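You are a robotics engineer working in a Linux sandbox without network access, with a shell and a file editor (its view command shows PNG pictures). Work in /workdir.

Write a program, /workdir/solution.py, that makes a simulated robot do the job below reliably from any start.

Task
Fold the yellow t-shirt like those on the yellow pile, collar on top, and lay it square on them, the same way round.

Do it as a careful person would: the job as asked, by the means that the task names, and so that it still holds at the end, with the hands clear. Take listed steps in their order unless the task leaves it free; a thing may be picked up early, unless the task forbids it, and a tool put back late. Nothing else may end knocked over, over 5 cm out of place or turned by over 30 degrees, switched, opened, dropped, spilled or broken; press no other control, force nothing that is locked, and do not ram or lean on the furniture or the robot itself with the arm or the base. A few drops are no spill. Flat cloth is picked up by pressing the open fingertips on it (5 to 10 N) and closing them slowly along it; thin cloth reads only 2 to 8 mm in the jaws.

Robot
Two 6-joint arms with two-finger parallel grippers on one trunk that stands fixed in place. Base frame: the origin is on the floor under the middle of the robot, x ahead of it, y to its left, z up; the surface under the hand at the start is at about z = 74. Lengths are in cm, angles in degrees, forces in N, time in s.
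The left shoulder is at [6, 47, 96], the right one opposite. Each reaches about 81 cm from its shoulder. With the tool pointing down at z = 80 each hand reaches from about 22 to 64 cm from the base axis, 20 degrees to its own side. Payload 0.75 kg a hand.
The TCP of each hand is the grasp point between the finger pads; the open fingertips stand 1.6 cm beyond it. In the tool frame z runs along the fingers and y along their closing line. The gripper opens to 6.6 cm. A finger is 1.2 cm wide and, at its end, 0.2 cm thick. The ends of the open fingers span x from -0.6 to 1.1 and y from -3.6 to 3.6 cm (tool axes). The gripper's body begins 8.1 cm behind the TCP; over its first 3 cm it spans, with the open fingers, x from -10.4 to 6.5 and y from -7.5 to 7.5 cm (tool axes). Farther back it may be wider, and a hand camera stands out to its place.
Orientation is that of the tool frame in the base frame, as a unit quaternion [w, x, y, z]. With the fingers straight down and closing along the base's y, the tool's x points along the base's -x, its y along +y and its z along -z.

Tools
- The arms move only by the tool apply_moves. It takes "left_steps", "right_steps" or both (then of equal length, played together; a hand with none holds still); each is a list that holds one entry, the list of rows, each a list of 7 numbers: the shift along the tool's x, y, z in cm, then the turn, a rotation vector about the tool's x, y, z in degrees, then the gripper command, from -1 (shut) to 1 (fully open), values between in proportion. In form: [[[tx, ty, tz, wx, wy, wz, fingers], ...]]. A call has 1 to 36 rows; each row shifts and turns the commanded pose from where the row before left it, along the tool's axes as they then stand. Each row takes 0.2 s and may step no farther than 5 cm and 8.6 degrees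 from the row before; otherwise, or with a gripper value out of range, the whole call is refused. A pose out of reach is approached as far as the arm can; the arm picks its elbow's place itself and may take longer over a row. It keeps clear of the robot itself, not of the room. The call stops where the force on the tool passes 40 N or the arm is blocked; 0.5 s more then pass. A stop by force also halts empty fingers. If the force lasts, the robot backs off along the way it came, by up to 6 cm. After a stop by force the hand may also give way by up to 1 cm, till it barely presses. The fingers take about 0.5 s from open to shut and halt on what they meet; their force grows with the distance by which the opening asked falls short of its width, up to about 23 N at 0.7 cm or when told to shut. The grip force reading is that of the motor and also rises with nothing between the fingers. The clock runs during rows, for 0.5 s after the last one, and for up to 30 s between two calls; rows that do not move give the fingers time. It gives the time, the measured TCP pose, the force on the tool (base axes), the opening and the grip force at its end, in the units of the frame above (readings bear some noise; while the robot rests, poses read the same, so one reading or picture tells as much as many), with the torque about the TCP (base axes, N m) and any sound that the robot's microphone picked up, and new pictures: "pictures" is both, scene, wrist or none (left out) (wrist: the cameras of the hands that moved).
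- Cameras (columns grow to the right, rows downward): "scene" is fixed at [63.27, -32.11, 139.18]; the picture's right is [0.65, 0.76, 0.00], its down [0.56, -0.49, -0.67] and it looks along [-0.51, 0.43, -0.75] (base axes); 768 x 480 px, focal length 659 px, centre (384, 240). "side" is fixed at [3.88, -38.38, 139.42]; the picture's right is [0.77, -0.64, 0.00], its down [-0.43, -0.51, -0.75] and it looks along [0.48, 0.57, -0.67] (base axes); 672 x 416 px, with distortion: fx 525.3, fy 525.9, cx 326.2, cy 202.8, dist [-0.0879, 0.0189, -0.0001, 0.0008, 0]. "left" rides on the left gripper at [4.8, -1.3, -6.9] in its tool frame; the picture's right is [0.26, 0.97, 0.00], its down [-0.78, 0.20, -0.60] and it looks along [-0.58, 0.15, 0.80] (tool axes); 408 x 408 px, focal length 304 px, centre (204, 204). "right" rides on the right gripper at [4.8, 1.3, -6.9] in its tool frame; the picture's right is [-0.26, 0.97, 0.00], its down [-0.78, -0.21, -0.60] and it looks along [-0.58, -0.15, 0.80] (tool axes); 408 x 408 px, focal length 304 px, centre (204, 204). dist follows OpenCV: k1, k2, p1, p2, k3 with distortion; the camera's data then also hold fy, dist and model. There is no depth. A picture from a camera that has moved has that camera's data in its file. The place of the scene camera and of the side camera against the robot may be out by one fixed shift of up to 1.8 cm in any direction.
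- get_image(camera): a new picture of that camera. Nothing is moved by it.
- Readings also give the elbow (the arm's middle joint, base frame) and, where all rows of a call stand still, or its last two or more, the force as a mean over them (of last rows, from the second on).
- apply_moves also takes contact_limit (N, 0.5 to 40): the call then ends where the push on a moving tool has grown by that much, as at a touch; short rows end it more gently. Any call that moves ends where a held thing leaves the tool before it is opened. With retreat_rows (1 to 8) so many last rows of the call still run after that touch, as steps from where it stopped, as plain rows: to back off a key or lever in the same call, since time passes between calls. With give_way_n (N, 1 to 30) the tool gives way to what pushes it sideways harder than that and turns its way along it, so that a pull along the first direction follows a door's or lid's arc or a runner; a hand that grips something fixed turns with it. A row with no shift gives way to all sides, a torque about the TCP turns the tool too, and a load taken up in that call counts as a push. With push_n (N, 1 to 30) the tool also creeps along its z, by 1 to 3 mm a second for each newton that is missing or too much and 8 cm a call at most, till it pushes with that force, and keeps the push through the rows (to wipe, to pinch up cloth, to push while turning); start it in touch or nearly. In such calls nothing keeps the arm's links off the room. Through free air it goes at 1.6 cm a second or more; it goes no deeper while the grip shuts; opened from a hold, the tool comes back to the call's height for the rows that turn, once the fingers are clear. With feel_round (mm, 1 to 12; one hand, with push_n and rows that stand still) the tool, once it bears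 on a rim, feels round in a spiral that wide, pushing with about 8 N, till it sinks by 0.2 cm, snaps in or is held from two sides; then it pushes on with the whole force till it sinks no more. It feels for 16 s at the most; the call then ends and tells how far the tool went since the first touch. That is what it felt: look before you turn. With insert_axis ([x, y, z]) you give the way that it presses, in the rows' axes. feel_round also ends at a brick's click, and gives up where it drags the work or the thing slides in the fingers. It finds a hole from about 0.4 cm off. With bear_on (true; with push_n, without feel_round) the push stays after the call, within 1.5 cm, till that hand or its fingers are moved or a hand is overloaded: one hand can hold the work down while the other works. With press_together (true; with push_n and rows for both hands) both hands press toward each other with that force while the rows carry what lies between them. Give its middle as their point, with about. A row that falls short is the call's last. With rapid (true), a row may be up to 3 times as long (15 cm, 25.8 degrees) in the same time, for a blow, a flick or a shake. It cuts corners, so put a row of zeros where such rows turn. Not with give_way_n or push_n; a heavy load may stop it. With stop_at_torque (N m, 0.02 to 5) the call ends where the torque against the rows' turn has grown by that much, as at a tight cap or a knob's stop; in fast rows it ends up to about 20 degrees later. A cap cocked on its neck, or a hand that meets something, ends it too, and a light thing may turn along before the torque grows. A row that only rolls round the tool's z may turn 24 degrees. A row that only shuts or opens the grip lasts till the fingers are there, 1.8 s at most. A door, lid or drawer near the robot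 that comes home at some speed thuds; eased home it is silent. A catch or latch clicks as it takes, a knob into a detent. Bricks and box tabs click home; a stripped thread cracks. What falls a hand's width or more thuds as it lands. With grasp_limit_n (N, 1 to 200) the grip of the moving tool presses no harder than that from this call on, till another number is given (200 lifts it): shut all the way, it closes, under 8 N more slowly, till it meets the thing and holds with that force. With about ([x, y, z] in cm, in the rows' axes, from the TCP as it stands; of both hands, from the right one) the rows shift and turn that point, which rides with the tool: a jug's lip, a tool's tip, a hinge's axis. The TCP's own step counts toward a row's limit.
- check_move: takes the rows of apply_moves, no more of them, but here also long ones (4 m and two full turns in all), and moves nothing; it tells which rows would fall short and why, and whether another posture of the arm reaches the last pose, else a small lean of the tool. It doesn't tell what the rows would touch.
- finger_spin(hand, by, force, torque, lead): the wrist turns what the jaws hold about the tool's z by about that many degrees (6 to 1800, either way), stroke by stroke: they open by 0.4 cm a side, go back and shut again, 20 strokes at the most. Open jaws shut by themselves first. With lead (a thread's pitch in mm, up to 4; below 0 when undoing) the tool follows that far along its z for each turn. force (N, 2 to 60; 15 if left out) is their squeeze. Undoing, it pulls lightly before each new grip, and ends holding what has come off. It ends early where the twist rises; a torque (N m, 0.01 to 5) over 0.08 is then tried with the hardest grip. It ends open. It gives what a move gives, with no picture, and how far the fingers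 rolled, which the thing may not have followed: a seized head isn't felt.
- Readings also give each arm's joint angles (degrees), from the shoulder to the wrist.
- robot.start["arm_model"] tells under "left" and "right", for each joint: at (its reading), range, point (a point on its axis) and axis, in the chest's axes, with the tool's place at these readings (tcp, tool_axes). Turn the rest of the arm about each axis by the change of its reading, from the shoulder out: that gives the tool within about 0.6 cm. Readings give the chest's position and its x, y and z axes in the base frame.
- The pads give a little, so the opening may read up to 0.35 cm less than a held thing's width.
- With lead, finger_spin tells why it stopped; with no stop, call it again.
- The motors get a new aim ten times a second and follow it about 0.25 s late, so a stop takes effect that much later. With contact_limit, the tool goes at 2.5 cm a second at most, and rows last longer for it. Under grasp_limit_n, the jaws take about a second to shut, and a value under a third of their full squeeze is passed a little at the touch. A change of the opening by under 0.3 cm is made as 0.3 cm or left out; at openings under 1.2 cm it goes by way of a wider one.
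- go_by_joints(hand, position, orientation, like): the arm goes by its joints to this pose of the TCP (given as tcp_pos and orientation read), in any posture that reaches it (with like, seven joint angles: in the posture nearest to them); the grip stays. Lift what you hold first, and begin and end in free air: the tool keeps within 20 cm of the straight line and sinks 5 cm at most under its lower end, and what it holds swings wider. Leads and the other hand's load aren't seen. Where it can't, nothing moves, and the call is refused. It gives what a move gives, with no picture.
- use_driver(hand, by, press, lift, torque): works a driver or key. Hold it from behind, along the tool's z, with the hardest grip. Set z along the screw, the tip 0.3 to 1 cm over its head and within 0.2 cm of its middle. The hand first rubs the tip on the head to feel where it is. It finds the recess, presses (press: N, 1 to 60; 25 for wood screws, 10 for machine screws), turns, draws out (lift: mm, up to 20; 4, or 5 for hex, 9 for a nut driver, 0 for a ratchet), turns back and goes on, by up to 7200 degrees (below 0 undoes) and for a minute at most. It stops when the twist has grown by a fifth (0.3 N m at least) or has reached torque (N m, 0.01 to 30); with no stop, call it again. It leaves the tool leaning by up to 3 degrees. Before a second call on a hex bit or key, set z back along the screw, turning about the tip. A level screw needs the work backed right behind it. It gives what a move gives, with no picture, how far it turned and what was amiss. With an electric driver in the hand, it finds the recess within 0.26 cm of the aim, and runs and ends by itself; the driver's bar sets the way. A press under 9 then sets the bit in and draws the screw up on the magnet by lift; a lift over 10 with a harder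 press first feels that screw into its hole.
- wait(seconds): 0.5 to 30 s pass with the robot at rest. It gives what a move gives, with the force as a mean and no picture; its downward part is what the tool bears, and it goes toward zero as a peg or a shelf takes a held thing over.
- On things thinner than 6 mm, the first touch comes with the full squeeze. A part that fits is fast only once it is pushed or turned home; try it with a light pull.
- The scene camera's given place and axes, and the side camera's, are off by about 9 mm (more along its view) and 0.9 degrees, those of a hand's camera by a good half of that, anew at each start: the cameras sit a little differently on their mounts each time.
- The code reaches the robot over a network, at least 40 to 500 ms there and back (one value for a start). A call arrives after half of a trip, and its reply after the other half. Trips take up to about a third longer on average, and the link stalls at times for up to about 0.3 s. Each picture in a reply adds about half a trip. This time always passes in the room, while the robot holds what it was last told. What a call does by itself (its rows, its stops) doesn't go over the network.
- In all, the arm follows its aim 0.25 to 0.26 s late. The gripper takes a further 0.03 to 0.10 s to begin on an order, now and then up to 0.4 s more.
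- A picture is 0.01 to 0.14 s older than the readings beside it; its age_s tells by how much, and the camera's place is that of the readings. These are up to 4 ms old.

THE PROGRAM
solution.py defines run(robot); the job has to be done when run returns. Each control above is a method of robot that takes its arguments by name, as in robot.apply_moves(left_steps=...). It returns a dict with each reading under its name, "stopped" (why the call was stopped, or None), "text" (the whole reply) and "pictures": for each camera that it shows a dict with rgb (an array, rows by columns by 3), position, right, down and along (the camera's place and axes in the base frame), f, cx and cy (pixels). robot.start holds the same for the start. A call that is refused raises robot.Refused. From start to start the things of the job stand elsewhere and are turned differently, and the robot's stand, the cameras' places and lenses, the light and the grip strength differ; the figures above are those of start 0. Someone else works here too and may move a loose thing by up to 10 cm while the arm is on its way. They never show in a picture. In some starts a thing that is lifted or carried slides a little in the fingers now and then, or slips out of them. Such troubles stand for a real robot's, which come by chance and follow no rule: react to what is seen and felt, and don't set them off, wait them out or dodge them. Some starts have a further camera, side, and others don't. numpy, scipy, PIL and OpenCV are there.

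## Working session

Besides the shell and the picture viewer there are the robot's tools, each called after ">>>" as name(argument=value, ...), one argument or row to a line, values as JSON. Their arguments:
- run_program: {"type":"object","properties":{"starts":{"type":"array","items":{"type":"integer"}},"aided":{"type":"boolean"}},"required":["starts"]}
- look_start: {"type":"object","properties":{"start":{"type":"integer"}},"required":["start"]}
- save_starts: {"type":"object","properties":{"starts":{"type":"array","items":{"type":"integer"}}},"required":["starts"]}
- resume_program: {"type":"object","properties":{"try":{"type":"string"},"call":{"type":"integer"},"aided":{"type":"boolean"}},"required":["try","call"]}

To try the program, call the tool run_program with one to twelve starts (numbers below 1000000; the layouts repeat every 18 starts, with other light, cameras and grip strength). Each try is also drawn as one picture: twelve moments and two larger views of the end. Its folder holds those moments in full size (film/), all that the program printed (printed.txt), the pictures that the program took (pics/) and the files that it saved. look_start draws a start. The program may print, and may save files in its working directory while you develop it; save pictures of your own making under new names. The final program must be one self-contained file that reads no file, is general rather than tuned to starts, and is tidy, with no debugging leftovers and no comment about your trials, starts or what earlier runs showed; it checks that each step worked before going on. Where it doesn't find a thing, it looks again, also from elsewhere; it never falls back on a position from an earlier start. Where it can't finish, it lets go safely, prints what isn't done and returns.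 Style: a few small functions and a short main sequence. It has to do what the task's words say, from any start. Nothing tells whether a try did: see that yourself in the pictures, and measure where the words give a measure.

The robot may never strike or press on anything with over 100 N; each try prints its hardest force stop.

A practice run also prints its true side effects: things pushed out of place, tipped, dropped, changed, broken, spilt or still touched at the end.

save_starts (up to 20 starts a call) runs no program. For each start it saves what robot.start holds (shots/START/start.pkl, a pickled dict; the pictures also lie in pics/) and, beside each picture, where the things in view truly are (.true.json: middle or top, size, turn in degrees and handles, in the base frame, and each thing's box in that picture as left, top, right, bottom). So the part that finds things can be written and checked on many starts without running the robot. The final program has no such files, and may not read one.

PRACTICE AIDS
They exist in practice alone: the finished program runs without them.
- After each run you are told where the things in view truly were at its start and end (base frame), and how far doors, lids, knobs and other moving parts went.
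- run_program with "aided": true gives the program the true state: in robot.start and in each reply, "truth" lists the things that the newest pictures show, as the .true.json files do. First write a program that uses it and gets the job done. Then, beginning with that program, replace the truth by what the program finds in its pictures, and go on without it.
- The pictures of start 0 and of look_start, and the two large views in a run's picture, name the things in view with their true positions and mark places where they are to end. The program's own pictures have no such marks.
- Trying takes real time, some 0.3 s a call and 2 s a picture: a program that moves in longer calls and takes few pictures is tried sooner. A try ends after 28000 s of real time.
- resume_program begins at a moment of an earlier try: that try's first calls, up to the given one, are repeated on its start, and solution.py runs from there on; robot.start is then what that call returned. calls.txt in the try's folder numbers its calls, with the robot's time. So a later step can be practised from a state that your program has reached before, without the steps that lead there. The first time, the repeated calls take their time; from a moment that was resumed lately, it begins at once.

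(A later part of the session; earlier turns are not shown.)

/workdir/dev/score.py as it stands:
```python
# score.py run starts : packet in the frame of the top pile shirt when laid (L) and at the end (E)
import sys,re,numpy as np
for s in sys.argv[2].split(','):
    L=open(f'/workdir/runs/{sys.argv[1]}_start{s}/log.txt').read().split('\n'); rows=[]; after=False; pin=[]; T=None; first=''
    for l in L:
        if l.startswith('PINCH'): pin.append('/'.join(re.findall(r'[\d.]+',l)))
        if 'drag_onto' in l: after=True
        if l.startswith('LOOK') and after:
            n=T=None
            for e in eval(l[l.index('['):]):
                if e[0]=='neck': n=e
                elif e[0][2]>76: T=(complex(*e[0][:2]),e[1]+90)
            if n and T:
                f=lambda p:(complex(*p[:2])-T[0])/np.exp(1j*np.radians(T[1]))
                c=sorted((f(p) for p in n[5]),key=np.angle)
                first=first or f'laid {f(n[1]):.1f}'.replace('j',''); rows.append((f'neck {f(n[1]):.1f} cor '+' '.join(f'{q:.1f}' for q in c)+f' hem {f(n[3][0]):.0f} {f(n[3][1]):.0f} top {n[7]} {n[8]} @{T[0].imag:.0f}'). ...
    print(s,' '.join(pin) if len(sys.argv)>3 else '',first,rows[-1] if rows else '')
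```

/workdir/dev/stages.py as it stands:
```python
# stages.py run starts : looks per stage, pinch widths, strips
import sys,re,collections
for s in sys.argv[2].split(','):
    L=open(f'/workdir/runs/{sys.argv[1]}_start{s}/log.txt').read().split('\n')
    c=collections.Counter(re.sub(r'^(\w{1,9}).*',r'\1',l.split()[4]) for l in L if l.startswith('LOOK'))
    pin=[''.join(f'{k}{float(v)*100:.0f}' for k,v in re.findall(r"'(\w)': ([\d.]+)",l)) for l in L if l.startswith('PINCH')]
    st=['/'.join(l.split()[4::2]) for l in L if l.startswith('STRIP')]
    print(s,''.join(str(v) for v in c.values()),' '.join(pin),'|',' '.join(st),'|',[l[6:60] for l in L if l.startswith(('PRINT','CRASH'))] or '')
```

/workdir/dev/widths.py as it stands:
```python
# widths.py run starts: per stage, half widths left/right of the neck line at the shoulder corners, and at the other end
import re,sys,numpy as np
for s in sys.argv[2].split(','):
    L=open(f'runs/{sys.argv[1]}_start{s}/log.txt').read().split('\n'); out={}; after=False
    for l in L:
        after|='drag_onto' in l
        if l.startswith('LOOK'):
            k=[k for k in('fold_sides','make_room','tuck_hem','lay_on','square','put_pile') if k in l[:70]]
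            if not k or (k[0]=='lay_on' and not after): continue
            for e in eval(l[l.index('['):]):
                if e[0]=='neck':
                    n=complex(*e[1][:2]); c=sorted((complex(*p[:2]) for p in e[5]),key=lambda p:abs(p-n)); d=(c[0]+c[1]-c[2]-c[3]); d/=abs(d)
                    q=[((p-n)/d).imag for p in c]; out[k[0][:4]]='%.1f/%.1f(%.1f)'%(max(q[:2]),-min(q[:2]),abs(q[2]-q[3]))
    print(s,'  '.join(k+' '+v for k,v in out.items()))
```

```bash
cd /workdir && sed -n 335,680p dev/main.py
```

```text
    return Rot.from_euler("z", degrees, degrees=True).apply(error.reshape(2, 3)).ravel()


def calibrate(views, z=TABLE + 0.3):
    """Correct the cameras until they agree on the outline of the flat shirt. Gives what is left, in pixels."""
    if not all(view.blobs for view in views):
        return np.inf
    blobs = [max(view.blobs, key=cv2.contourArea) for view in views]
    fields = [distance_field(filled(view.yellow.shape, [blob])) for view, blob in zip(views, blobs)]
    edges = []
    for view, blob, field in zip(views, blobs, fields):
        edge = blob[::2, 0] @ [1, 1j]
        edge = edge[sample(view.hidden, edge) == 0]
        normal = sample(np.gradient(field, axis=1), edge) + 1j * sample(np.gradient(field, axis=0), edge)
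        edges.append(edge - normal * sample(field, edge))
    pairs = [(a, b) for a in range(len(views)) for b in range(len(views)) if a != b]

    def across(errors, images):
        for view, error in zip(views, errors.reshape(-1, 6)):
            view.error = error
        return np.concatenate([sample(images[b], views[b].pixel(views[a].point(edges[a], z), z)) for a, b in pairs])

    def misfit(errors, seen, soft):
        gaps = across(errors, fields)[seen] / soft
        return np.r_[0.5 * gaps / np.hypot(1, gaps / 3), errors / np.tile([0.5, 0.5, 0.5, 3, 3, 3], len(views))]

    errors = np.zeros(6 * len(views))
    for soft in (20, 10, 10, 5, 2, 1, 1):
        seen = across(errors, [view.hidden for view in views]) == 0
        errors = least_squares(misfit, errors, args=(seen, soft), max_nfev=20).x
    return np.percentile(abs(across(errors, fields)[seen]), 80)


class Shape:
    """A patch of yellow cloth as seen from above: its cells, and the points of its edge that are in plain sight."""

    def __init__(self, outline, seen):
        self.mask = filled(GRID.shape, [outline])
        self.cells = GRID[self.mask]
        columns, rows = outline[:, 0].T
        self.edge = GRID[rows, columns][~grow(~seen, 2)[rows, columns]]
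        self.area, self.middle = len(self.cells) * CELL ** 2, self.cells.mean()
        self.field = distance_field(self.mask) * CELL

    def outside(self, at):
        return on_grid(self.field, at) + CELL / 2

    def breadth(self, direction):
        return np.ptp(np.percentile((self.cells / direction).imag, (0.3, 99.7)))


def from_above(views, heights):
    """The cells that are yellow in every view that shows them, at each of these heights, and those shown at all."""
    yellow, seen = np.ones(GRID.shape, bool), np.zeros(GRID.shape, bool)
    for view in views:
        for z in heights:
            pixel = view.pixel(GRID, z)
            shown = sample(view.hidden, pixel) == 0
            yellow &= ~shown | (sample(view.yellow, pixel) > 0.5)
            seen |= shown
    return yellow & seen, seen


def shapes(views, heights):
    yellow, seen = from_above(views, heights)
    return [Shape(outline, seen) for outline in contours(grow(~grow(~yellow, 2), 2), 120 / CELL ** 2)]


class Frame:
    """A place and a direction on the table, or arrays of them."""

    def __init__(self, origin, direction):
        self.origin, self.direction = origin, direction

    def __getitem__(self, index):
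        return Frame(*(a[index] for a in np.broadcast_arrays(self.origin, self.direction)))

    def near(self, other, distance, degrees):
        return abs(self.origin - other.origin) < distance and abs(angle(self.direction / other.direction)) < degrees

    def world(self, local):
        return self.origin + self.direction * local

    def local(self, world):
        return (world - self.origin) / self.direction

    def fitted(self, points, outside, keep=lambda local: slice(None)):
        """The frame nearby in which the kept points lie on the edge of a model."""
        frame = self
        for soft in (3, 1, 0.4):
            local = frame.local(points)[keep(frame.local(points))]
            pivot = local.mean()

            def moved(x):
                return Frame(frame.world(pivot + x[0] + 1j * x[1] - pivot * unit(x[2])), frame.direction * unit(x[2]))

            frame = moved(least_squares(lambda x: outside(moved(x).local(frame.world(local))), np.zeros(3),
                                        loss="cauchy", f_scale=soft, max_nfev=30).x)
        local = frame.local(points)
        frame.misfit = np.percentile(abs(outside(local[keep(local)])), 80)
        return frame


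class Pattern:
    """The flat shirt in its own frame: from the middle of the neck, real toward the hem."""

    def __init__(self, shape):
        def lopsided(x):
            axis = Frame(shape.middle + 1j * unit(x[0]) * x[1], unit(x[0]))
            return shape.outside(axis.world(axis.local(shape.edge).conj()))

        turn = min(range(0, 180, 3), key=lambda a: abs(lopsided((a, 0))).mean())
        turn, shift = least_squares(lopsided, (turn, 0.1), diff_step=1e-3, loss="cauchy", f_scale=0.5).x
        axis = Frame(shape.middle + 1j * unit(turn) * shift, unit(turn))
        local = axis.local(shape.cells)
        if local.real[abs(local.imag).argmax()] > 0:
            axis, local = Frame(axis.origin, -axis.direction), -local
        top = local.real[abs(local.imag) < 1].min()
        self.shape, self.frame = shape, Frame(axis.world(top), axis.direction)
        self.length = local.real[abs(local.imag) < 5].max() - top
        self.shoulder = local.real[abs(abs(local.imag) - PILE_WIDTH / 2) < 0.5].min() - top
        self.half_span = abs(local.imag).max()

    def outside(self, local):
        return np.minimum(*(self.shape.outside(self.frame.world(p)) for p in (local, local.conj())))

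    def locate(self, shape):
        """The frame of the flat shirt. Should it have a pleat, the half that is folded first counts."""
        frames = [Frame(shape.middle - self.frame.local(self.shape.middle) * d, d) for d in unit(np.arange(0, 360, 5))]
        rough = min(frames, key=lambda frame: abs(self.outside(frame.local(shape.edge))).mean())
        return rough.fitted(shape.edge, self.outside).fitted(shape.edge, self.outside, lambda local: local.imag < 6)

    def locate_by_half(self, shape, frame):
        """The frame of the shirt, found by the half that still lies flat."""
        local = frame.local(shape.cells)
        rough = Frame(frame.world(local.real.max() - self.length + 1j * (local.imag.max() - self.half_span)), frame.direction)
        return rough.fitted(shape.edge, self.outside, lambda local: local.imag > -5)


class Strip:
    """The shirt with its sides folded under: a frame on its middle line at the neck, real toward the hem."""

    def __init__(self, cells, toward=-1, part=(4, 40)):
        (x, y), size, turn = cv2.minAreaRect(np.c_[cells.real, cells.imag].astype(np.float32))
        direction = unit(turn + 90 * np.argmax(size))
        self.frame = Frame(x + 1j * y, direction * np.copysign(1, (direction / toward).real))
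        for _ in range(2):
            local = self.frame.local(cells)
            along = local.real[abs(local.imag) < 1.5]
            self.length = np.ptp(along)
            stations = np.arange(part[0], min(part[1], self.length - 2))
            if len(stations) < 5:
                raise Trouble("the shirt has crumpled")
            sides = np.array([np.percentile(local.imag[abs(local.real - along.min() - u) < 0.5], (0, 100)) for u in stations])
            slope, offset = theilslopes(sides.mean(1), stations, method="joint")[:2]
            self.frame = Frame(self.frame.world(along.min() + 1j * offset), self.frame.direction * unit(angle(1 + 1j * slope)))
            self.width = np.median(np.ptp(sides, axis=1))

    def across(self, u):
        """The frame at this distance from the neck, real toward the neck."""
        return Frame(self.frame.world(u), -self.frame.direction)


def match_pile(views, guess, top, sweep=45):
    """The frame near a guess in which a box of the pile's size is yellow inside and not outside, and how well."""
    yellow, seen = from_above(views, [TABLE + 1, top - 0.3])
    image = cv2.GaussianBlur(np.where(seen, yellow - 0.5, 0), (0, 0), 1.25 / CELL)
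    normal, along = np.repeat([1, 1j, -1, -1j], 9), np.tile(np.linspace(-0.85, 0.85, 9), 4)
    edge = normal * (1 + 1j * along)
    edge = (edge.real * (PILE_LENGTH - 0.7) + 1j * edge.imag * (PILE_WIDTH - 1.2)) / 2  # its rim is rounded
    x, y, turn = (a.reshape(-1, 1) for a in np.meshgrid(*[np.linspace(-1, 1, 15)] * 3))
    for reach, sweep in ((12, sweep), (3, 15), (1, 4)):
        frames = Frame(guess.origin + reach * (x + 1j * y), guess.direction * unit(sweep * turn))
        scores = (on_grid(image, frames.world(edge - 1.5 * normal)) - on_grid(image, frames.world(edge + 1.5 * normal))).mean(1)
        guess = frames[scores.argmax(), 0]
    return guess, scores.max()


def toward_collar(view, pile):
    """The pile's frame with real toward the collar, which is the end away from the print."""
    local = np.arange(-9, 9.1, 0.2)[:, None] + 1j * np.arange(-6, 6.1, 0.2)
    pixel = view.pixel(pile.world(local), PILE_TOP)
    shown = sample(view.hidden, pixel) == 0
    hue = sample(view.hue, pixel)[shown]
    printed = np.average(local.real[shown], weights=(hue - np.median(hue)) ** 2 + 1e-9)
    return Frame(pile.origin, -pile.direction if printed > 1.5 else pile.direction)


class Eyes:
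    """Looks through the hands' cameras from fixed poses, where their errors stay the same."""

    def __init__(self, arms):
        self.arms = arms
        self.errors = {name: np.zeros(6) for name in LOOK}

    def views(self, names, swing=0, grips=(1,)):
        """Views from the named poses, swung about the shoulders. Shut fingers hide another part than open ones."""
        hands = {name: "left" if name == "left" else "right" for name in names}
        spots = {}
        for name, hand in hands.items():
            x, y, z, yaw, tilt, lean, _ = LOOK[name]
            spots[hand] = pose(SHOULDER[hand] + (x + 1j * y - SHOULDER[hand]) * unit(swing), z, yaw + swing, tilt, lean)
        self.arms.rise(spots)
        views = []
        for grip in grips:
            self.arms.go({hand: [change(p, grip=grip)] for hand, p in spots.items()}, hold=3, pictures="wrist")
            views += [View(self.arms.reply["pictures"][hand], swung(self.errors[name], swing)) for name, hand in hands.items()]
        return views

    def search(self, thing, names, swing=0, grips=(1,)):
        """Views from the usual place and then, as long as more are asked for, from beside it."""
        for attempt in tries(f"{thing} is not to be seen"):
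            yield self.views(names, swing + (0, 10, -10)[attempt], grips)

    def first_look(self):
        """Calibrate the cameras and the wrists on the flat shirt, and take its pattern."""
        for attempt in tries("no flat yellow shirt is to be seen"):
            swing = (0, 10, -10)[attempt]
            views = self.views(["pile"], swing) + self.views(HANDS, swing)
            if calibrate(views) < 4 and (found := shapes(views[1:], [TABLE + 0.3])):
                break
        self.errors = {name: swung(view.error, -swing) for name, view in zip(("pile", *HANDS), views)}
        for hand in HANDS:
            axes = wrist_axes(hand, np.array(LOOK[hand], float))
            self.arms.wrist_offsets[hand] = np.linalg.solve(axes.T, self.errors[hand][3:])
        return Pattern(max(found, key=lambda shape: shape.area))

    def cloth(self, grips=(1,)):
        for views in self.search("the shirt", HANDS, grips=grips):
            if found := [shape for shape in shapes(views, [TABLE + 0.6]) if abs(shape.middle.imag) < 25]:
                return max(found, key=lambda shape: shape.area)

    def first_pile(self):
        for views in self.search("the pile", ["pile"], -10):
            for shape in sorted(shapes(views, [TABLE + 1, PILE_TOP - 0.3]), key=lambda shape: -shape.area):
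                pile, score = match_pile(views, Frame(shape.middle, 1), PILE_TOP, 90)
                if score > 0.4 and pile.origin.imag < -20:
                    return toward_collar(views[0], pile)

    def pile(self, guess, top, grips=(1,)):
        """The pile's frame, and the views that show it."""
        swing = np.clip(angle(guess.origin - SHOULDER["right"]) - 18, -18, 0)
        names, swing = (HANDS, 0) if guess.origin.imag > -27 else (["pile"], swing)
        for views in self.search("the pile", names, swing, grips):
            pile, score = match_pile(views, guess, top)
            if score > 0.3:
                return pile, views


# ---------------------------------------------------------------- handling the shirt

def slide(arms, ways, z):
    """Press the fingertips on the cloth and slide it along the hands' ways."""
    ways = {hand: [change(p, z=z) for p in way] for hand, way in ways.items()}
    arms.hover({hand: change(way[0], z=max(z + 0.6, TABLE + 0.5)) for hand, way in ways.items()})
    arms.follow({hand: way[:1] for hand, way in ways.items()}, step=0.8, hold=1)
    arms.follow({hand: way[1:] for hand, way in ways.items()}, step=2.5, hold=1)
    arms.rise(z=TABLE + 6)


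def turn_cloth(arms, shirt, goal, spots, z):
    """Slide the cloth by two of its own points from one frame to another, keeping it taut between them."""
    middle, turn = np.mean(spots), angle(goal.direction / shirt.direction)
    shift = goal.world(middle) - shirt.world(middle)
    frames = [Frame(shirt.world(middle) + shift * t, shirt.direction * unit(turn * t)) for t in np.linspace(0, 1, 13)]
    spread = 1 + np.minimum(1, np.linspace(0, 3, 13)) * PULL / abs(spots[0] - middle)
    tracks = [np.array([f.world((spot - middle) * k) for f, k in zip(frames, spread)]) for spot in spots]
    ways = {}
    for hand, track in zip(HANDS, sorted(tracks, key=lambda track: -track.imag.mean())):
        outward = track - SHOULDER[hand]
        far = abs(outward).argmax()
        twist = turn * (np.arange(13) - far) / 12
        yaw = easy_yaw(hand, angle(outward[far]) + twist[6]) - twist[6]
        for share in (1, 0.8, 0.6, 0.4, 0.2):
            ways[hand] = [within_reach(hand, pose(at, TABLE + 0.5, yaw + share * a, grip=2 * share - 1))
                          for at, a in zip(track, twist)]
            if max(stretch(hand, p) for p in ways[hand]) < REACH + 0.8:
                break
    slide(arms, ways, z)


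PULL, SLIDE_Z, STRIP_Z, SHOVE_Z, SPREAD = 0.35, TABLE - 0.3, TABLE - 0.05, TABLE + 0.3, 1.0
SPOTS, STRIP_SPOTS, HALF, HEM_IN, TURNED_X, NECK_X, SHOVE_U = (5.5 + 8j, 37 - 8.5j), (10 + 0.5j, 36 - 1j), {-1: (7.0, 7.7), 1: (10.1, 8.0)}, 2.4, 69, 80.5, 19.5
LEANS, PINCH_LEANS = {-1: -10, 1: 28}, {-1: -10, 1: 14}
RISE = [(1.8, 6, 9), (5.5, 12.2, 19), (9.5, 16.3, 27)]
FOLD = [(14, 18.5, 32), (14, 18.5, 32), (11, 16, 32), (4, 8, 30), (0.5, 4, 24), (-1.5, 1.3, 14)]
DOCK_X, LEAN_OUT, BACK_LEAN, PUSH_STEP, CLEAR, SAG = 31.8, 12, 13, 3.2, 0.8, 0.8
TUCK_OPENING, TENSION, HALF_PRESS, TWO_LAYERS = 0.3, 0.5, 9, 0.24
TUCK, TUCK_END, DRAG_OPENING, SPLAY, MIDDLE, END = 9.5, -0.5, 0.3, 20, 20.8, -9.3
SETTLE, TUCK_LIFT, DRAG = 5, 4.5, [(12, 12.5, -15), (4, 12, -10), (-3, 7, 0)]


def fold_side(arms, pattern, shirt, side):
    """Lift the shirt along a fold line till its side hangs free, and lay it down with the side beneath."""
    outward, along = 1j * side * shirt.direction, shirt.direction
    spots = {}
    for hand, u, v in zip(HANDS, (pattern.shoulder + 3.5, pattern.length - HEM_IN), HALF[side]):
        spots[hand] = pose(shirt.world(u + 1j * side * v), TABLE + 0.3, angle(along * SIDE[hand]), lean=PINCH_LEANS[side], grip=0)

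    def ways(points):
        def crest(hand, inward, height, tilt, grip=-1):
            return change(spots[hand], -inward * outward - 0.5 * SIDE[hand] * along, z=TABLE + height,
                          tilt=-side * SIDE[hand] * tilt, lean=LEANS[side], grip=grip)
        return {hand: [crest(hand, *point) for point in points] for hand in HANDS}

    spots = arms.pinch(spots, 7)
    arms.follow(ways(RISE + FOLD), step=2.2, hold=1)
    arms.release(ways([(-1.5, 1.4, 14, -0.3), (-3, 4.3, 9, -0.3), (-1.5, 12, 0, 0)]))


class Crest:
    """Both hands on the strip near its two edges, on a line across it."""

    def __init__(self, arms, offset, splay=0):
        self.arms, self.splay = arms, splay
        self.offsets = {hand: SIDE[hand] * offset for hand in HANDS}
        self.lean = 22.5 + 5 * max(0, 7.4 - offset)  # keeps the hands' bodies apart

    def spread(self, by):
        self.offsets = {hand: offset + SIDE[hand] * by for hand, offset in self.offsets.items()}

    def poses(self, frame, forward, z, tilt=0, grip=-1):
        return {hand: within_reach(hand, pose(frame.world(forward + 1j * self.offsets[hand]), z,
                                              angle(frame.direction) - (90 - self.splay) * SIDE[hand], -SIDE[hand] * tilt,
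                                              self.lean, grip)) for hand in HANDS}

    def ways(self, frame, floor, points):
        poses = [self.poses(frame, forward, floor + z, *rest) for forward, z, *rest in points]
        return {hand: [both[hand] for both in poses] for hand in HANDS}

    def take(self, frame, opening):
        self.arms.pinch(self.poses(frame, 0, TABLE + 1, 0, opening), HALF_PRESS)
        offsets = {hand: frame.local(p[X] + 1j * p[Y]).imag for hand, p in self.arms.aim.items()}
        self.lean += 2 * (self.offsets["left"] - self.offsets["right"] - offsets["left"] + offsets["right"])
        self.offsets = offsets
        self.spread(TENSION)

    def follow(self, frame, floor, points, **options):
        self.arms.follow(self.ways(frame, floor, points), **options)

    def release(self, frame, floor, forward, z, tilt, away):
        self.arms.release(self.ways(frame, floor, [(forward, z + 0.1, tilt, -0.2), (forward + away, z + 3, tilt, -0.2),
                                                   (forward + away, 12, tilt, -0.2)]))


def shove(arms, strip):
```

```bash
cd /workdir && S=72,73,75,76,77,79,80,81,82,84,87,89; grep -H VARIANT runs/033_*/log.txt | sed 's/runs.033_//; s/.log.txt//' ; python3 dev/score.py 033 $S 2>&1 | tail -20; grep ERR runs/033_*/log.txt | sed 's/runs.033_//; s/.log.txt//' | cut -c1-260
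```

```text
start72:VARIANT -1 {'TUCK_OPENING': 0.55, 'DRAG_OPENING': 0.55}
start73:VARIANT -1 {}
start75:VARIANT -1 {}
start76:VARIANT -1 {'TUCK_OPENING': 0.55, 'DRAG_OPENING': 0.55}
start77:VARIANT -1 {'TUCK_OPENING': 0.55, 'DRAG_OPENING': 0.55}
start79:VARIANT -1 {'TUCK_OPENING': 0.55, 'DRAG_OPENING': 0.55}
start80:VARIANT -1 {}
start81:VARIANT -1 {}
start82:VARIANT -1 {'TUCK_OPENING': 0.55, 'DRAG_OPENING': 0.55}
start84:VARIANT -1 {'TUCK_OPENING': 0.55, 'DRAG_OPENING': 0.55}
start87:VARIANT -1 {}
start89:VARIANT -1 {'TUCK_OPENING': 0.55, 'DRAG_OPENING': 0.55}
72  laid 10.7-0.4 neck 10.9-1.4 cor -12.6-9.7 9.3-11.1 9.3+8.3 -10.3+7.3 hem 7+2 4-4 top 83.0 0.29 @-46
73  laid 10.7-2.0 neck 10.7-3.2 cor -12.4-9.8 9.2-12.0 9.9+6.8 -11.2+7.1 hem 6+3 2-4 top 81.6 0.3 @-42
75  laid 10.4+0.6 neck 10.5-0.4 cor -11.6-9.2 9.8-10.0 7.3+8.6 -12.0+7.7 hem 6+2 4+2 top 83.6 0.27 @-46
76  laid 9.6-0.1 neck 9.6-1.0 cor -11.7-9.6 8.5-10.8 8.8+7.8 -11.0+7.4 hem 6+1 4-6 top 81.4 0.27 @-49
77  laid 9.6-1.0 neck 9.7-1.6 cor -12.6-10.1 9.7-9.2 7.6+9.2 -12.3+7.0 hem 5+0 1-4 top 81.6 0.29 @-43
79  laid 11.1-0.6 neck 11.3-1.4 cor -10.4-10.3 10.6-10.5 8.7+10.4 -11.0+7.6 hem -1+6 -8-5 top 82.1 0.3 @-44
80  laid 10.9-0.6 neck 11.1-1.8 cor -11.3-8.4 8.9-12.3 10.7+7.1 -9.9+8.0 hem 5+1 3-5 top 81.6 0.29 @-42
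81  laid 11.2+0.2 neck 11.5-0.9 cor -9.3-9.8 10.5-11.8 10.8+8.8 -8.5+7.3 hem 4+3 6-7 top 81.6 0.28 @-41
82  laid 10.4-0.2 neck 10.4-0.9 cor -10.3-8.6 11.8-6.4 8.4+9.8 -11.0+8.5 hem -6+4 6-1 top 82.7 0.28 @-45
84  laid 10.9-4.4 neck 9.5-6.1 cor -16.1-8.3 7.5-12.8 9.6+4.6 -13.7+7.1 hem -1-1 -9-4 top 81.4 0.29 @-41
87  laid 11.4-0.0 neck 11.5-1.3 cor -10.7-9.7 11.0-10.1 10.3+7.5 -11.3+6.5 hem 8+3 7-2 top 81.5 0.28 @-38
89  laid 11.3-0.1 neck 11.5-1.2 cor -11.4-8.4 10.7-10.0 11.0+7.4 -10.7+7.7 hem 6+3 4+0 top 81.7 0.28 @-43
start72:108 put_pile_back/slide/push_pile t=294 l [ 32.3   1.8  73.8 -96.7   2.7  11.9   1. ] off [1.7 2.7 1.2 1.  0.2 0.6] F [ 2.5 -3.3 -1.4] w 6.6 ERR stopped in row 1 (left hand): the force on the tool changed by as much as was asked; the commanded pose now
start75: 49 make_room/shove/slide t=138 l [ 61.    7.4  74.3 -66.3  -1.2  45.6   1. ] off [-2.  -2.   1.1 -1.5  0.3 -8.5] F [ 1.5 -0.5  3.5] w 6.59 ERR stopped in row 7 (right hand): the force on the tool passed its limit at 40 N (the readings are from after t
start75: 49 make_room/shove/slide t=138 r [61.  -7.4 74.3 67.1  5.3 45.8  1. ] off [ -2.1   1.4   0.8   0.2   0.5 -10.7] F [5.3 3.2 2.2] w 6.58 ERR stopped in row 7 (right hand): the force on the tool passed its limit at 40 N (the readings are from after the s
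start76:199 put_pile_back/slide/push_pile t=513 r [ 43.9 -44.6  75.1 -28.2   0.5  12.6   1. ] off [-2.5  1.6  0.1  2.9 -0.2 -0.2] F [ 2.4 -0.3 -1.5] w 6.59 ERR stopped in row 1 (right hand): the force on the tool changed by as much as was asked; the commanded 
start80:111 take/pinch/shut_on t=284 l [ 56.5   6.1  74.7 -70.9   0.2  30.9  -1. ] off [ 0.3 -0.3 -0.  -0.   0.5  0.7] F [ 0.9 -1.   4.2] w 1.11 ERR stopped in row 8 (left hand): the held thing left the tool; the commanded pose is now the measured one
start80:111 take/pinch/shut_on t=284 r [56.6 -4.9 74.9 69.1  2.3 36.6 -1. ] off [ 0.2  0.3  0.   0.2 -0.5  0.4] F [ 0.7 -0.2  3.4] w 0.63 ERR stopped in row 8 (left hand): the held thing left the tool; the commanded pose is now the measured one
start84: 49 make_room/shove/slide t=132 l [ 61.    7.4  74.3 -66.8   0.6  46.6   1. ] off [-10.1  -1.8   1.2   0.9  -1.2 -13.8] F [ 5.1 -3.7  3.4] w 6.55 ERR stopped in row 3 (right hand): the force on the tool passed its limit at 40 N (the readings are from a
start84: 49 make_room/shove/slide t=132 r [61.  -7.4 74.3 67.   2.3 46.3  1. ] off [-10.3   1.6   0.9  -1.1   1.1 -16.4] F [3.3 3.3 3.2] w 6.59 ERR stopped in row 3 (right hand): the force on the tool passed its limit at 40 N (the readings are from after the s
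start87:124 put_pile_back/slide/push_pile t=306 l [ 27.7   3.   74.3 -82.   -0.4  13.1   1. ] off [ 1.8  3.2  1.1 -3.   0.7  0.4] F [ 2.1 -2.  -1.8] w 6.6 ERR stopped in row 1 (left hand): the force on the tool changed by as much as was asked; the commanded po
```

```bash
cd /workdir && cat dev/pick.py | head -40; python3 dev/pick.py 033 72,73,75,76,77,79,80,81,82,84,87,89 laid 1900
```

```text
# pick.py run starts tag[,tag] [width]: ortho looks chosen by stage. tags: spin f1 f2 turn shove tuck dock laid end
import sys,glob,re,cv2,os,numpy as np
run,starts,tags=sys.argv[1],sys.argv[2].split(','),sys.argv[3].split(','); W=int(sys.argv[4]) if len(sys.argv)>4 else 1900
if os.path.exists('/tmp/a.png'): os.remove('/tmp/a.png')
BOX=dict(spin=(18,73,-26,28),f1=(28,74,-24,28),f2=(30,58,-24,27),turn=(22,74,-14,14),shove=(32,85,-13,13),tuck=(40,85,-13,13),dock=(30,84,-13,13),laid=(16,48,-16,16))
ims=[]
for s in starts:
    d=f'/workdir/runs/{run}_start{s}'; L=open(d+'/log.txt').read().split('\n')
    looks=[(int(m[1]),m[2]) for m in (re.match(r'LOOK (\d+) call \d+ (\S+)',l) for l in L) if m]
    for t in tags:
        key,i=dict(spin=('crosswise',-1),f1=('fold_sides',0),f2=('fold_sides',-1),turn=('collar_away',-1),shove=('make_room',-1),tuck=('tuck_hem',-1),dock=('lay_on',0),laid=('lay_on',-1),end=('',-1))[t]
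        try: n=[k for k,c in looks if key in c][i]
        except IndexError: continue
        im=cv2.imread(f'{d}/L{n:02d}.png')
        if t=='end':
            p=complex(re.findall(r'PILE [\d.]+ ([\d.]+[+-][\d.]+j)',' '.join(L))[-1]); b=(p.real-17,p.real+17,p.imag-17,p.imag+17)
        else: b=BOX[t]
        o=cv2.warpAffine(im,np.array([[1,0,-(34-b[3])*5],[0,1,-(86-b[1])*5]],float),(int((b[3]-b[2])*5),int((b[1]-b[0])*5)))
        if t in('laid','end'): o=cv2.resize(o,None,fx=1.45,fy=1.45,interpolation=cv2.INTER_CUBIC)
        if t=='f2': o=np.ascontiguousarray(np.rot90(o,-1))
        cv2.putText(o,f'{s} {t}',(2,12),0,.45,(0,0,200),1); ims.append(o)
H=max(i.shape[0] for i in ims); rows=[[]]
for i in ims:
    if sum(j.shape[1] for j in rows[-1])+i.shape[1]>W: rows.append([])
    rows[-1].append(np.pad(i,((0,H-i.shape[0]),(0,0),(0,0))))
rows=[np.hstack(r) for r in rows]; w=max(r.shape[1] for r in rows)
cv2.imwrite('/tmp/a.png',np.vstack([np.pad(r,((0,0),(0,w-r.shape[1]),(0,0))) for r in rows]))
```

View /tmp/a.png

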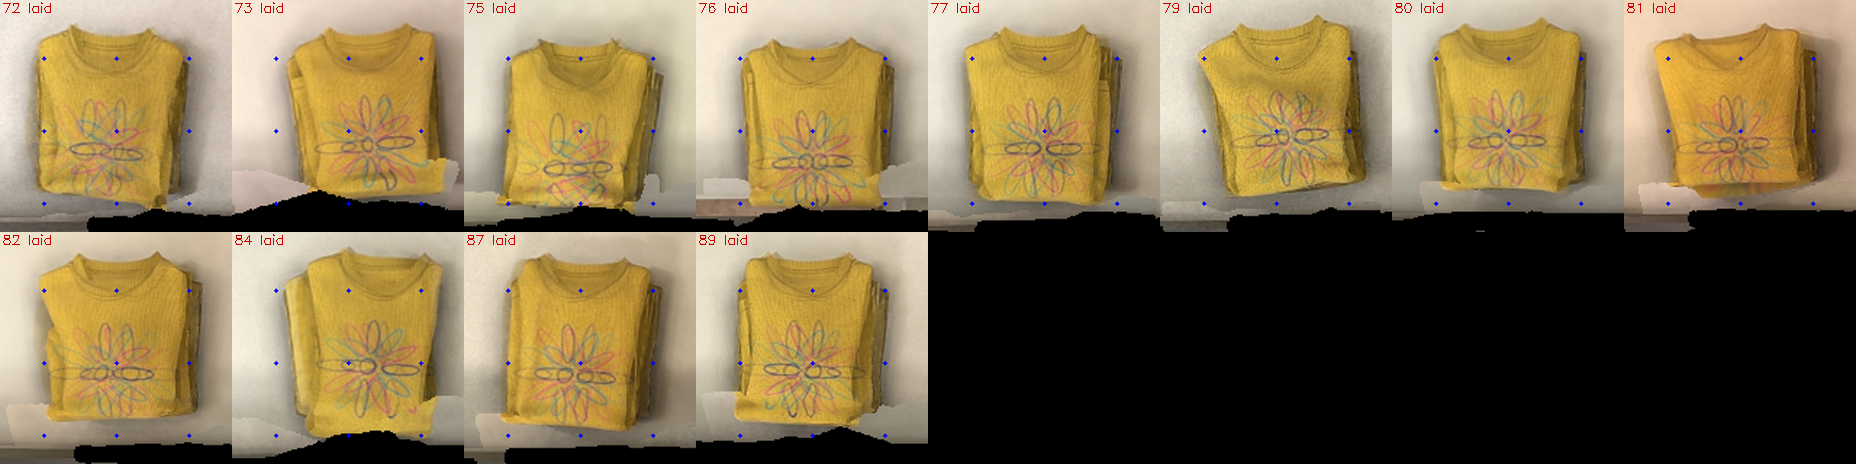

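```bash
cd /workdir && cat dev/score.py; S=72,73,75,76,77,79,80,81,82,84,87,89; python3 dev/score.py 033 $S 1 | head -40; python3 dev/stages.py 033 $S; python3 dev/widths.py 033 $S
```

```text
# score.py run starts : packet in the frame of the top pile shirt when laid (L) and at the end (E)
import sys,re,numpy as np
for s in sys.argv[2].split(','):
    L=open(f'/workdir/runs/{sys.argv[1]}_start{s}/log.txt').read().split('\n'); rows=[]; after=False; pin=[]; T=None; first=''
    for l in L:
        if l.startswith('PINCH'): pin.append('/'.join(re.findall(r'[\d.]+',l)))
        if 'drag_onto' in l: after=True
        if l.startswith('LOOK') and after:
            n=T=None
            for e in eval(l[l.index('['):]):
                if e[0]=='neck': n=e
                elif e[0][2]>76: T=(complex(*e[0][:2]),e[1]+90)
            if n and T:
                f=lambda p:(complex(*p[:2])-T[0])/np.exp(1j*np.radians(T[1]))
                c=sorted((f(p) for p in n[5]),key=np.angle)
                first=first or f'laid {f(n[1]):.1f}'.replace('j',''); rows.append((f'neck {f(n[1]):.1f} cor '+' '.join(f'{q:.1f}' for q in c)+f' hem {f(n[3][0]):.0f} {f(n[3][1]):.0f} top {n[7]} {n[8]} @{T[0].imag:.0f}').replace('j',''))
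    print(s,' '.join(pin) if len(sys.argv)>3 else '',first,rows[-1] if rows else '')
72 0.34/0.36 0.36/0.24 0.5/0.34 0.65/0.41 laid 10.7-0.4 neck 10.9-1.4 cor -12.6-9.7 9.3-11.1 9.3+8.3 -10.3+7.3 hem 7+2 4-4 top 83.0 0.29 @-46
73 0.33/0.22 0.53 0.33/0.4 0.66/0.7 0.44/0.7 laid 10.7-2.0 neck 10.7-3.2 cor -12.4-9.8 9.2-12.0 9.9+6.8 -11.2+7.1 hem 6+3 2-4 top 81.6 0.3 @-42
75 0.32/0.29 0.31/0.15 0.21 0.27 0.31/0.28 0.38/0.34 laid 10.4+0.6 neck 10.5-0.4 cor -11.6-9.2 9.8-10.0 7.3+8.6 -12.0+7.7 hem 6+2 4+2 top 83.6 0.27 @-46
76 0.34/0.62 0.62/0.66 0.77/0.69 0.77/0.82 laid 9.6-0.1 neck 9.6-1.0 cor -11.7-9.6 8.5-10.8 8.8+7.8 -11.0+7.4 hem 6+1 4-6 top 81.4 0.27 @-49
77 0.32/0.34 0.27/0.34 0.51/0.53 0.65/0.7 laid 9.6-1.0 neck 9.7-1.6 cor -12.6-10.1 9.7-9.2 7.6+9.2 -12.3+7.0 hem 5+0 1-4 top 81.6 0.29 @-43
79 0.29/0.58 0.35/0.23 0.32 0.67/0.75 0.75/0.81 laid 11.1-0.6 neck 11.3-1.4 cor -10.4-10.3 10.6-10.5 8.7+10.4 -11.0+7.6 hem -1+6 -8-5 top 82.1 0.3 @-44
80 0.33/0.36 0.3/0.33 0.72/0.42 1.11/0.63 0.42/0.36 laid 10.9-0.6 neck 11.1-1.8 cor -11.3-8.4 8.9-12.3 10.7+7.1 -9.9+8.0 hem 5+1 3-5 top 81.6 0.29 @-42
81 0.32/0.64 0.28/0.56 0.68/0.6 0.72/0.72 laid 11.2+0.2 neck 11.5-0.9 cor -9.3-9.8 10.5-11.8 10.8+8.8 -8.5+7.3 hem 4+3 6-7 top 81.6 0.28 @-41
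82 0.29/0.28 0.24/0.22 0.27 0.71/0.39 0.66/0.35 laid 10.4-0.2 neck 10.4-0.9 cor -10.3-8.6 11.8-6.4 8.4+9.8 -11.0+8.5 hem -6+4 6-1 top 82.7 0.28 @-45
84 0.3/0.22 0.41 0.3/0.22 0.33 0.59/0.7 0.7/0.67 0.63/0.81 laid 10.9-4.4 neck 9.5-6.1 cor -16.1-8.3 7.5-12.8 9.6+4.6 -13.7+7.1 hem -1-1 -9-4 top 81.4 0.29 @-41
87 0.32/0.62 0.28/0.3 0.7/0.22 0.24 0.74/0.7 laid 11.4-0.0 neck 11.5-1.3 cor -10.7-9.7 11.0-10.1 10.3+7.5 -11.3+6.5 hem 8+3 7-2 top 81.5 0.28 @-38
89 0.29/0.36 0.29/0.57 0.42/0.57 0.64/0.67 laid 11.3-0.1 neck 11.5-1.2 cor -11.4-8.4 10.7-10.0 11.0+7.4 -10.7+7.7 hem 6+3 4+0 top 81.7 0.28 @-43
72 2121111225 l34r36 l36r24 l50r34 l65r41 | 42.0/15.5 42.0/15.6 41.2/15.3 34.0/15.8 30.3/15.8 | ['A move was cut short: stopped in row 1 (left hand): th']
73 2121111523 l33r22 r53 l33r40 l66r70 l44r70 | 41.7/16.3 39.8/16.0 40.0/16.0 32.1/16.1 31.9/16.1 | 
75 2121111323 l32r29 l31r15 r21 r27 l31r28 l38r34 | 42.1/15.8 41.8/15.8 41.2/14.5 35.2/16.4 30.9/16.4 | ['A move was cut short: stopped in row 7 (right hand): t']
76 2121111626 l34r62 l62r66 l77r69 l77r82 | 42.5/15.8 42.7/15.6 41.5/15.8 32.5/16.0 31.5/16.0 | ['A move was cut short: stopped in row 1 (right hand): t']
77 2121111423 l32r34 l27r34 l51r53 l65r70 | 42.3/16.0 42.3/15.8 40.8/16.1 32.9/15.8 30.1/15.8 | 
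79 2121111223 l29r58 l35r23 r32 l67r75 l75r81 | 41.8/16.8 41.2/16.3 40.1/16.5 30.1/16.6 30.0/16.5 | 
80 2121111423 l33r36 l30r33 l72r42 l111r63 l42r36 | 42.5/16.3 42.3/15.8 40.9/15.8 32.0/16.3 29.8/16.3 | 
81 2121111523 l32r64 l28r56 l68r60 l72r72 | 42.1/17.0 42.2/16.8 41.1/17.5 30.8/17.3 30.0/17.3 | 
82 2121111323 l29r28 l24r22 r27 l71r39 l66r35 | 42.1/16.3 42.0/16.0 41.0/16.3 32.3/16.0 29.3/16.1 | 
84 2121221223 l30r22 r41 l30r22 r33 l59r70 l70r67 l63r81 | 41.0/15.3 40.3/15.5 39.5/14.5 38.0/14.8 35.8/15.5 26.8/15.5 26.8/15.3 | ['A move was cut short: stopped in row 3 (right hand): t']
87 21211113210 l32r62 l28r30 l70r22 r24 l74r70 | 42.6/15.8 42.4/15.5 40.8/15.5 33.9/16.1 30.2/16.1 | ['A move was cut short: stopped in row 1 (left hand): th', 'Not done: the pile does not get to its place']
89 2121111423 l29r36 l29r57 l42r57 l64r67 | 41.5/14.8 41.5/14.5 41.0/14.8 32.5/15.1 29.5/15.0 | 
72 fold 8.5/9.0(14.6)  make 8.6/9.0(15.0)  tuck 8.6/9.0(16.0)  lay_ 9.8/9.8(17.2)  put_ 9.7/9.6(17.0)
73 fold 5.4/9.0(15.3)  make 5.5/9.1(16.2)  tuck 5.5/9.0(15.1)  lay_ 9.9/9.1(16.7)  put_ 9.9/8.9(16.9)
75 fold 9.4/8.8(12.4)  make 9.6/8.8(13.8)  tuck 9.3/8.7(14.5)  lay_ 9.1/9.6(16.8)  put_ 9.0/9.7(16.9)
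76 fold 7.1/9.1(15.8)  make 7.1/9.5(17.0)  tuck 7.1/9.3(15.2)  lay_ 8.9/9.8(17.1)  put_ 9.0/9.8(16.9)
77 fold 8.6/7.3(15.5)  make 8.8/7.4(16.0)  tuck 8.7/7.4(16.3)  lay_ 11.1/7.5(16.9)  put_ 10.9/7.5(17.0)
79 fold 8.7/8.9(17.4)  make 8.6/8.9(17.8)  tuck 8.6/8.8(16.5)  lay_ 12.0/9.5(18.0)  put_ 11.9/9.1(18.0)
80 fold 7.9/9.4(15.1)  make 8.0/10.0(15.2)  tuck 7.9/9.9(15.9)  lay_ 8.8/10.6(16.5)  put_ 8.8/10.6(16.5)
81 fold 8.1/9.6(15.8)  make 7.9/9.5(16.6)  tuck 8.0/9.6(16.7)  lay_ 9.8/10.8(17.7)  put_ 9.7/10.9(17.1)
82 fold 7.7/8.5(14.9)  make 7.7/5.3(15.8)  tuck 7.7/8.6(16.6)  lay_ 10.9/7.8(17.0)  put_ 10.8/5.6(17.1)
84 fold 8.7/7.7(15.8)  make 8.8/7.8(16.5)  tuck 8.6/7.7(15.6)  lay_ 10.5/8.0(15.4)  put_ 10.6/6.9(15.6)
87 fold 7.6/8.9(15.3)  make 7.9/8.7(15.3)  tuck 7.8/8.6(15.4)  lay_ 8.7/8.9(16.2)  put_ 8.8/8.9(16.2)
89 fold 7.5/8.6(13.2)  make 7.8/8.8(14.5)  tuck 7.7/8.6(14.6)  lay_ 8.6/8.9(16.3)  put_ 8.6/8.8(16.2)
```

```bash
cd /workdir && python3 dev/hems.py 033; python3 dev/pins.py 033; grep -E "PUSH|PILE" runs/033_start87/log.txt | cut -c1-140
```

```text
033 72 w15.5 -0.6 -0.0 | w15.3 +0.9 +1.0 [50/34] w15.8 +5.8 +1.0 [65/41] L:  +3.8  -2.3 u7/4
033 73 w16.3 +2.6 -1.5 | w16.0 +2.2 -2.7 [66/70] w16.1 +2.9 -4.0 [44/70] L:  +4.0  -2.8 u7/2
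033 75 w15.8 -1.9 +0.6 | w14.5 +0.2 +2.4 [31/28] w16.4 +3.4 +0.9 [38/34] L:  +3.0  +2.9 u6/3
033 76 w15.8 +1.2 -1.6 | w15.8 +0.9 -2.5 [77/69] w16.0 +2.3 -3.7 [77/82] L:  +2.4  -4.6 u6/4
033 77 w16.0 +1.9 -1.6 | w16.1 +2.3 -1.8 [51/53] w15.8 +2.0 -2.2 [65/70] L:  +1.2  -3.0 u5/1
033 79 w16.8 +3.3 -3.5 | w16.5 +3.0 -4.6 [67/75] w16.6 +5.0 -4.2 [75/81] L:  +7.2  -4.3 u-1/-8
033 80 w16.3 +0.9 -1.3 | w15.8 +1.2 -1.4 [72/42] w16.3 +2.3 -2.5 [111/63] [42/36] L:  +2.6  -3.5 u5/3
033 81 w17.0 +2.4 -2.3 | w17.5 +2.2 -4.1 [68/60] w17.3 +2.5 -6.0 [72/72] L:  +4.3  -5.9 u4/5
033 82 w16.3 +1.5 -0.9 | w16.3 +2.0 -1.4 [71/39] w16.0 +2.5 -2.3 [66/35] L:  +4.5  -0.3 u-6/6
033 84 w15.3 +1.7 -2.4 | w14.5 +3.1 -2.1 w14.8 +3.0 -2.3 [59/70] w15.5 +2.6 -2.3 [70/67] w15.5 +2.5 -2.1 [63/81] L:  +0.5  -2.9 u0/-8
033 87 w15.8 +0.7 -1.4 | w15.5 +1.9 -1.0 [70/22] [24] w16.1 +4.2 -0.9 [74/70] L:  +4.6  -0.7 u8/6
033 89 w14.8 -0.5 +0.7 | w14.8 +0.3 +1.4 [42/57] w15.1 +3.6 +0.3 [64/67] L:  +4.2  +1.4 u6/4
tuck 33 l [50 66 31 70 51 67 70 68 70 59 70 70 42] Fz1=10.7 Fz2=10.2 inset=2.1 lean=29.8
tuck 33 r [34 70 28 69 53 70 42 60 39 70 67 22 57] Fz1=10.8 Fz2=10.6 inset=2.1 lean=30.1
  corr Fz1=0.30 Fz2=-0.31 inset=0.42 lean=-0.23 tilt=-0.27 dtilt1=-0.24 dtilt=0.03 z=-0.12 dz2=-0.16 dx1=0.14 dx2=-0.08 dy1=-0.08 dy2=0.11
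drag 33 l [65 44 38 70 65 70 70 70 66 63 70 64] Fz1=9.8 Fz2=10.2 inset=2.7 lean=37.2
drag 33 r [41 70 34 70 70 70 63 70 35 70 70 67] Fz1=9.9 Fz2=9.9 inset=2.8 lean=35.0
  corr Fz1=-0.04 Fz2=-0.17 inset=0.06 lean=-0.02 tilt=-0.12 dtilt1=-0.11 dtilt=0.07 z=-0.06 dz2=-0.11 dx1=-0.39 dx2=0.27 dy1=-0.41 dy2=0.10
PILE 0.35 55.2+0.0j 1.1
PILE 0.64 50.4-42.7j -26.3
PUSH r 50.4-42.7j -26 > 31.2-35.6j -14 chord 20.5-0.0j off -1.3 cost 15.9
PILE 0.61 32.3-35.5j -16.7
PUSH r 32.3-35.5j -17 > 32.0-23.5j 10 chord 11.9+1.0j off -5.5 cost 4.8
PILE 0.56 32.7-24.6j 9.4
PUSH r 32.7-24.6j 9 > 31.8+1.7j -4 chord 26.4-0.3j off 1.2 cost 4.0
PILE 0.50 32.5+0.2j -4.2
PILE 0.49 32.5+0.2j -4.2
PILE 0.71 32.5-0.1j -4.2
PUSH l 32.5-0.1j -4 > 35.1-15.4j 24 chord 15.5+0.0j off -3.8 cost 3.5
PILE 0.72 33.6-4.4j 1.7
PUSH l 33.6-4.4j 2 > 36.2-14.5j 27 chord 10.5+0.0j off -5.0 cost 3.8
PILE 0.73 37.1-15.4j 28.1
PUSH r 37.1-15.4j 28 > 41.0-25.1j 15 chord 10.5+0.0j off 2.5 cost 3.1
PILE 0.67 41.2-26.1j 15.5
PUSH r 41.2-26.1j 15 > 41.2-39.1j -16 chord 13.0+0.0j off 5.0 cost 3.9
PILE 0.73 40.2-40.6j -17.3
PUSH r 40.2-40.6j -17 > 41.1-37.9j -21 chord 2.8+0.0j off 1.7 cost 3.2
PILE 0.73 40.8-39.6j -21.3
PUSH r 40.8-39.6j -21 > 41.1-37.9j -21 chord 1.7+0.3j off -1.1 cost 3.1
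PILE 0.73 40.8-39.6j -21.3
PUSH r 40.8-39.6j -21 > 41.1-37.9j -21 chord 1.7+0.3j off -1.1 cost 3.1
PILE 0.73 40.8-39.6j -21.3
PUSH r 40.8-39.6j -21 > 41.1-37.9j -21 chord 1.7+0.3j off -1.1 cost 3.1
PILE 0.73 40.8-39.6j -20.7
PUSH r 40.8-39.6j -21 > 41.1-37.9j -21 chord 1.7+0.3j off -0.8 cost 3.1
PILE 0.73 40.8-39.6j -21.3
PUSH r 40.8-39.6j -21 > 41.1-37.9j -21 chord 1.7+0.3j off -1.1 cost 3.1
PILE 0.73 40.8-39.6j -20.7
```

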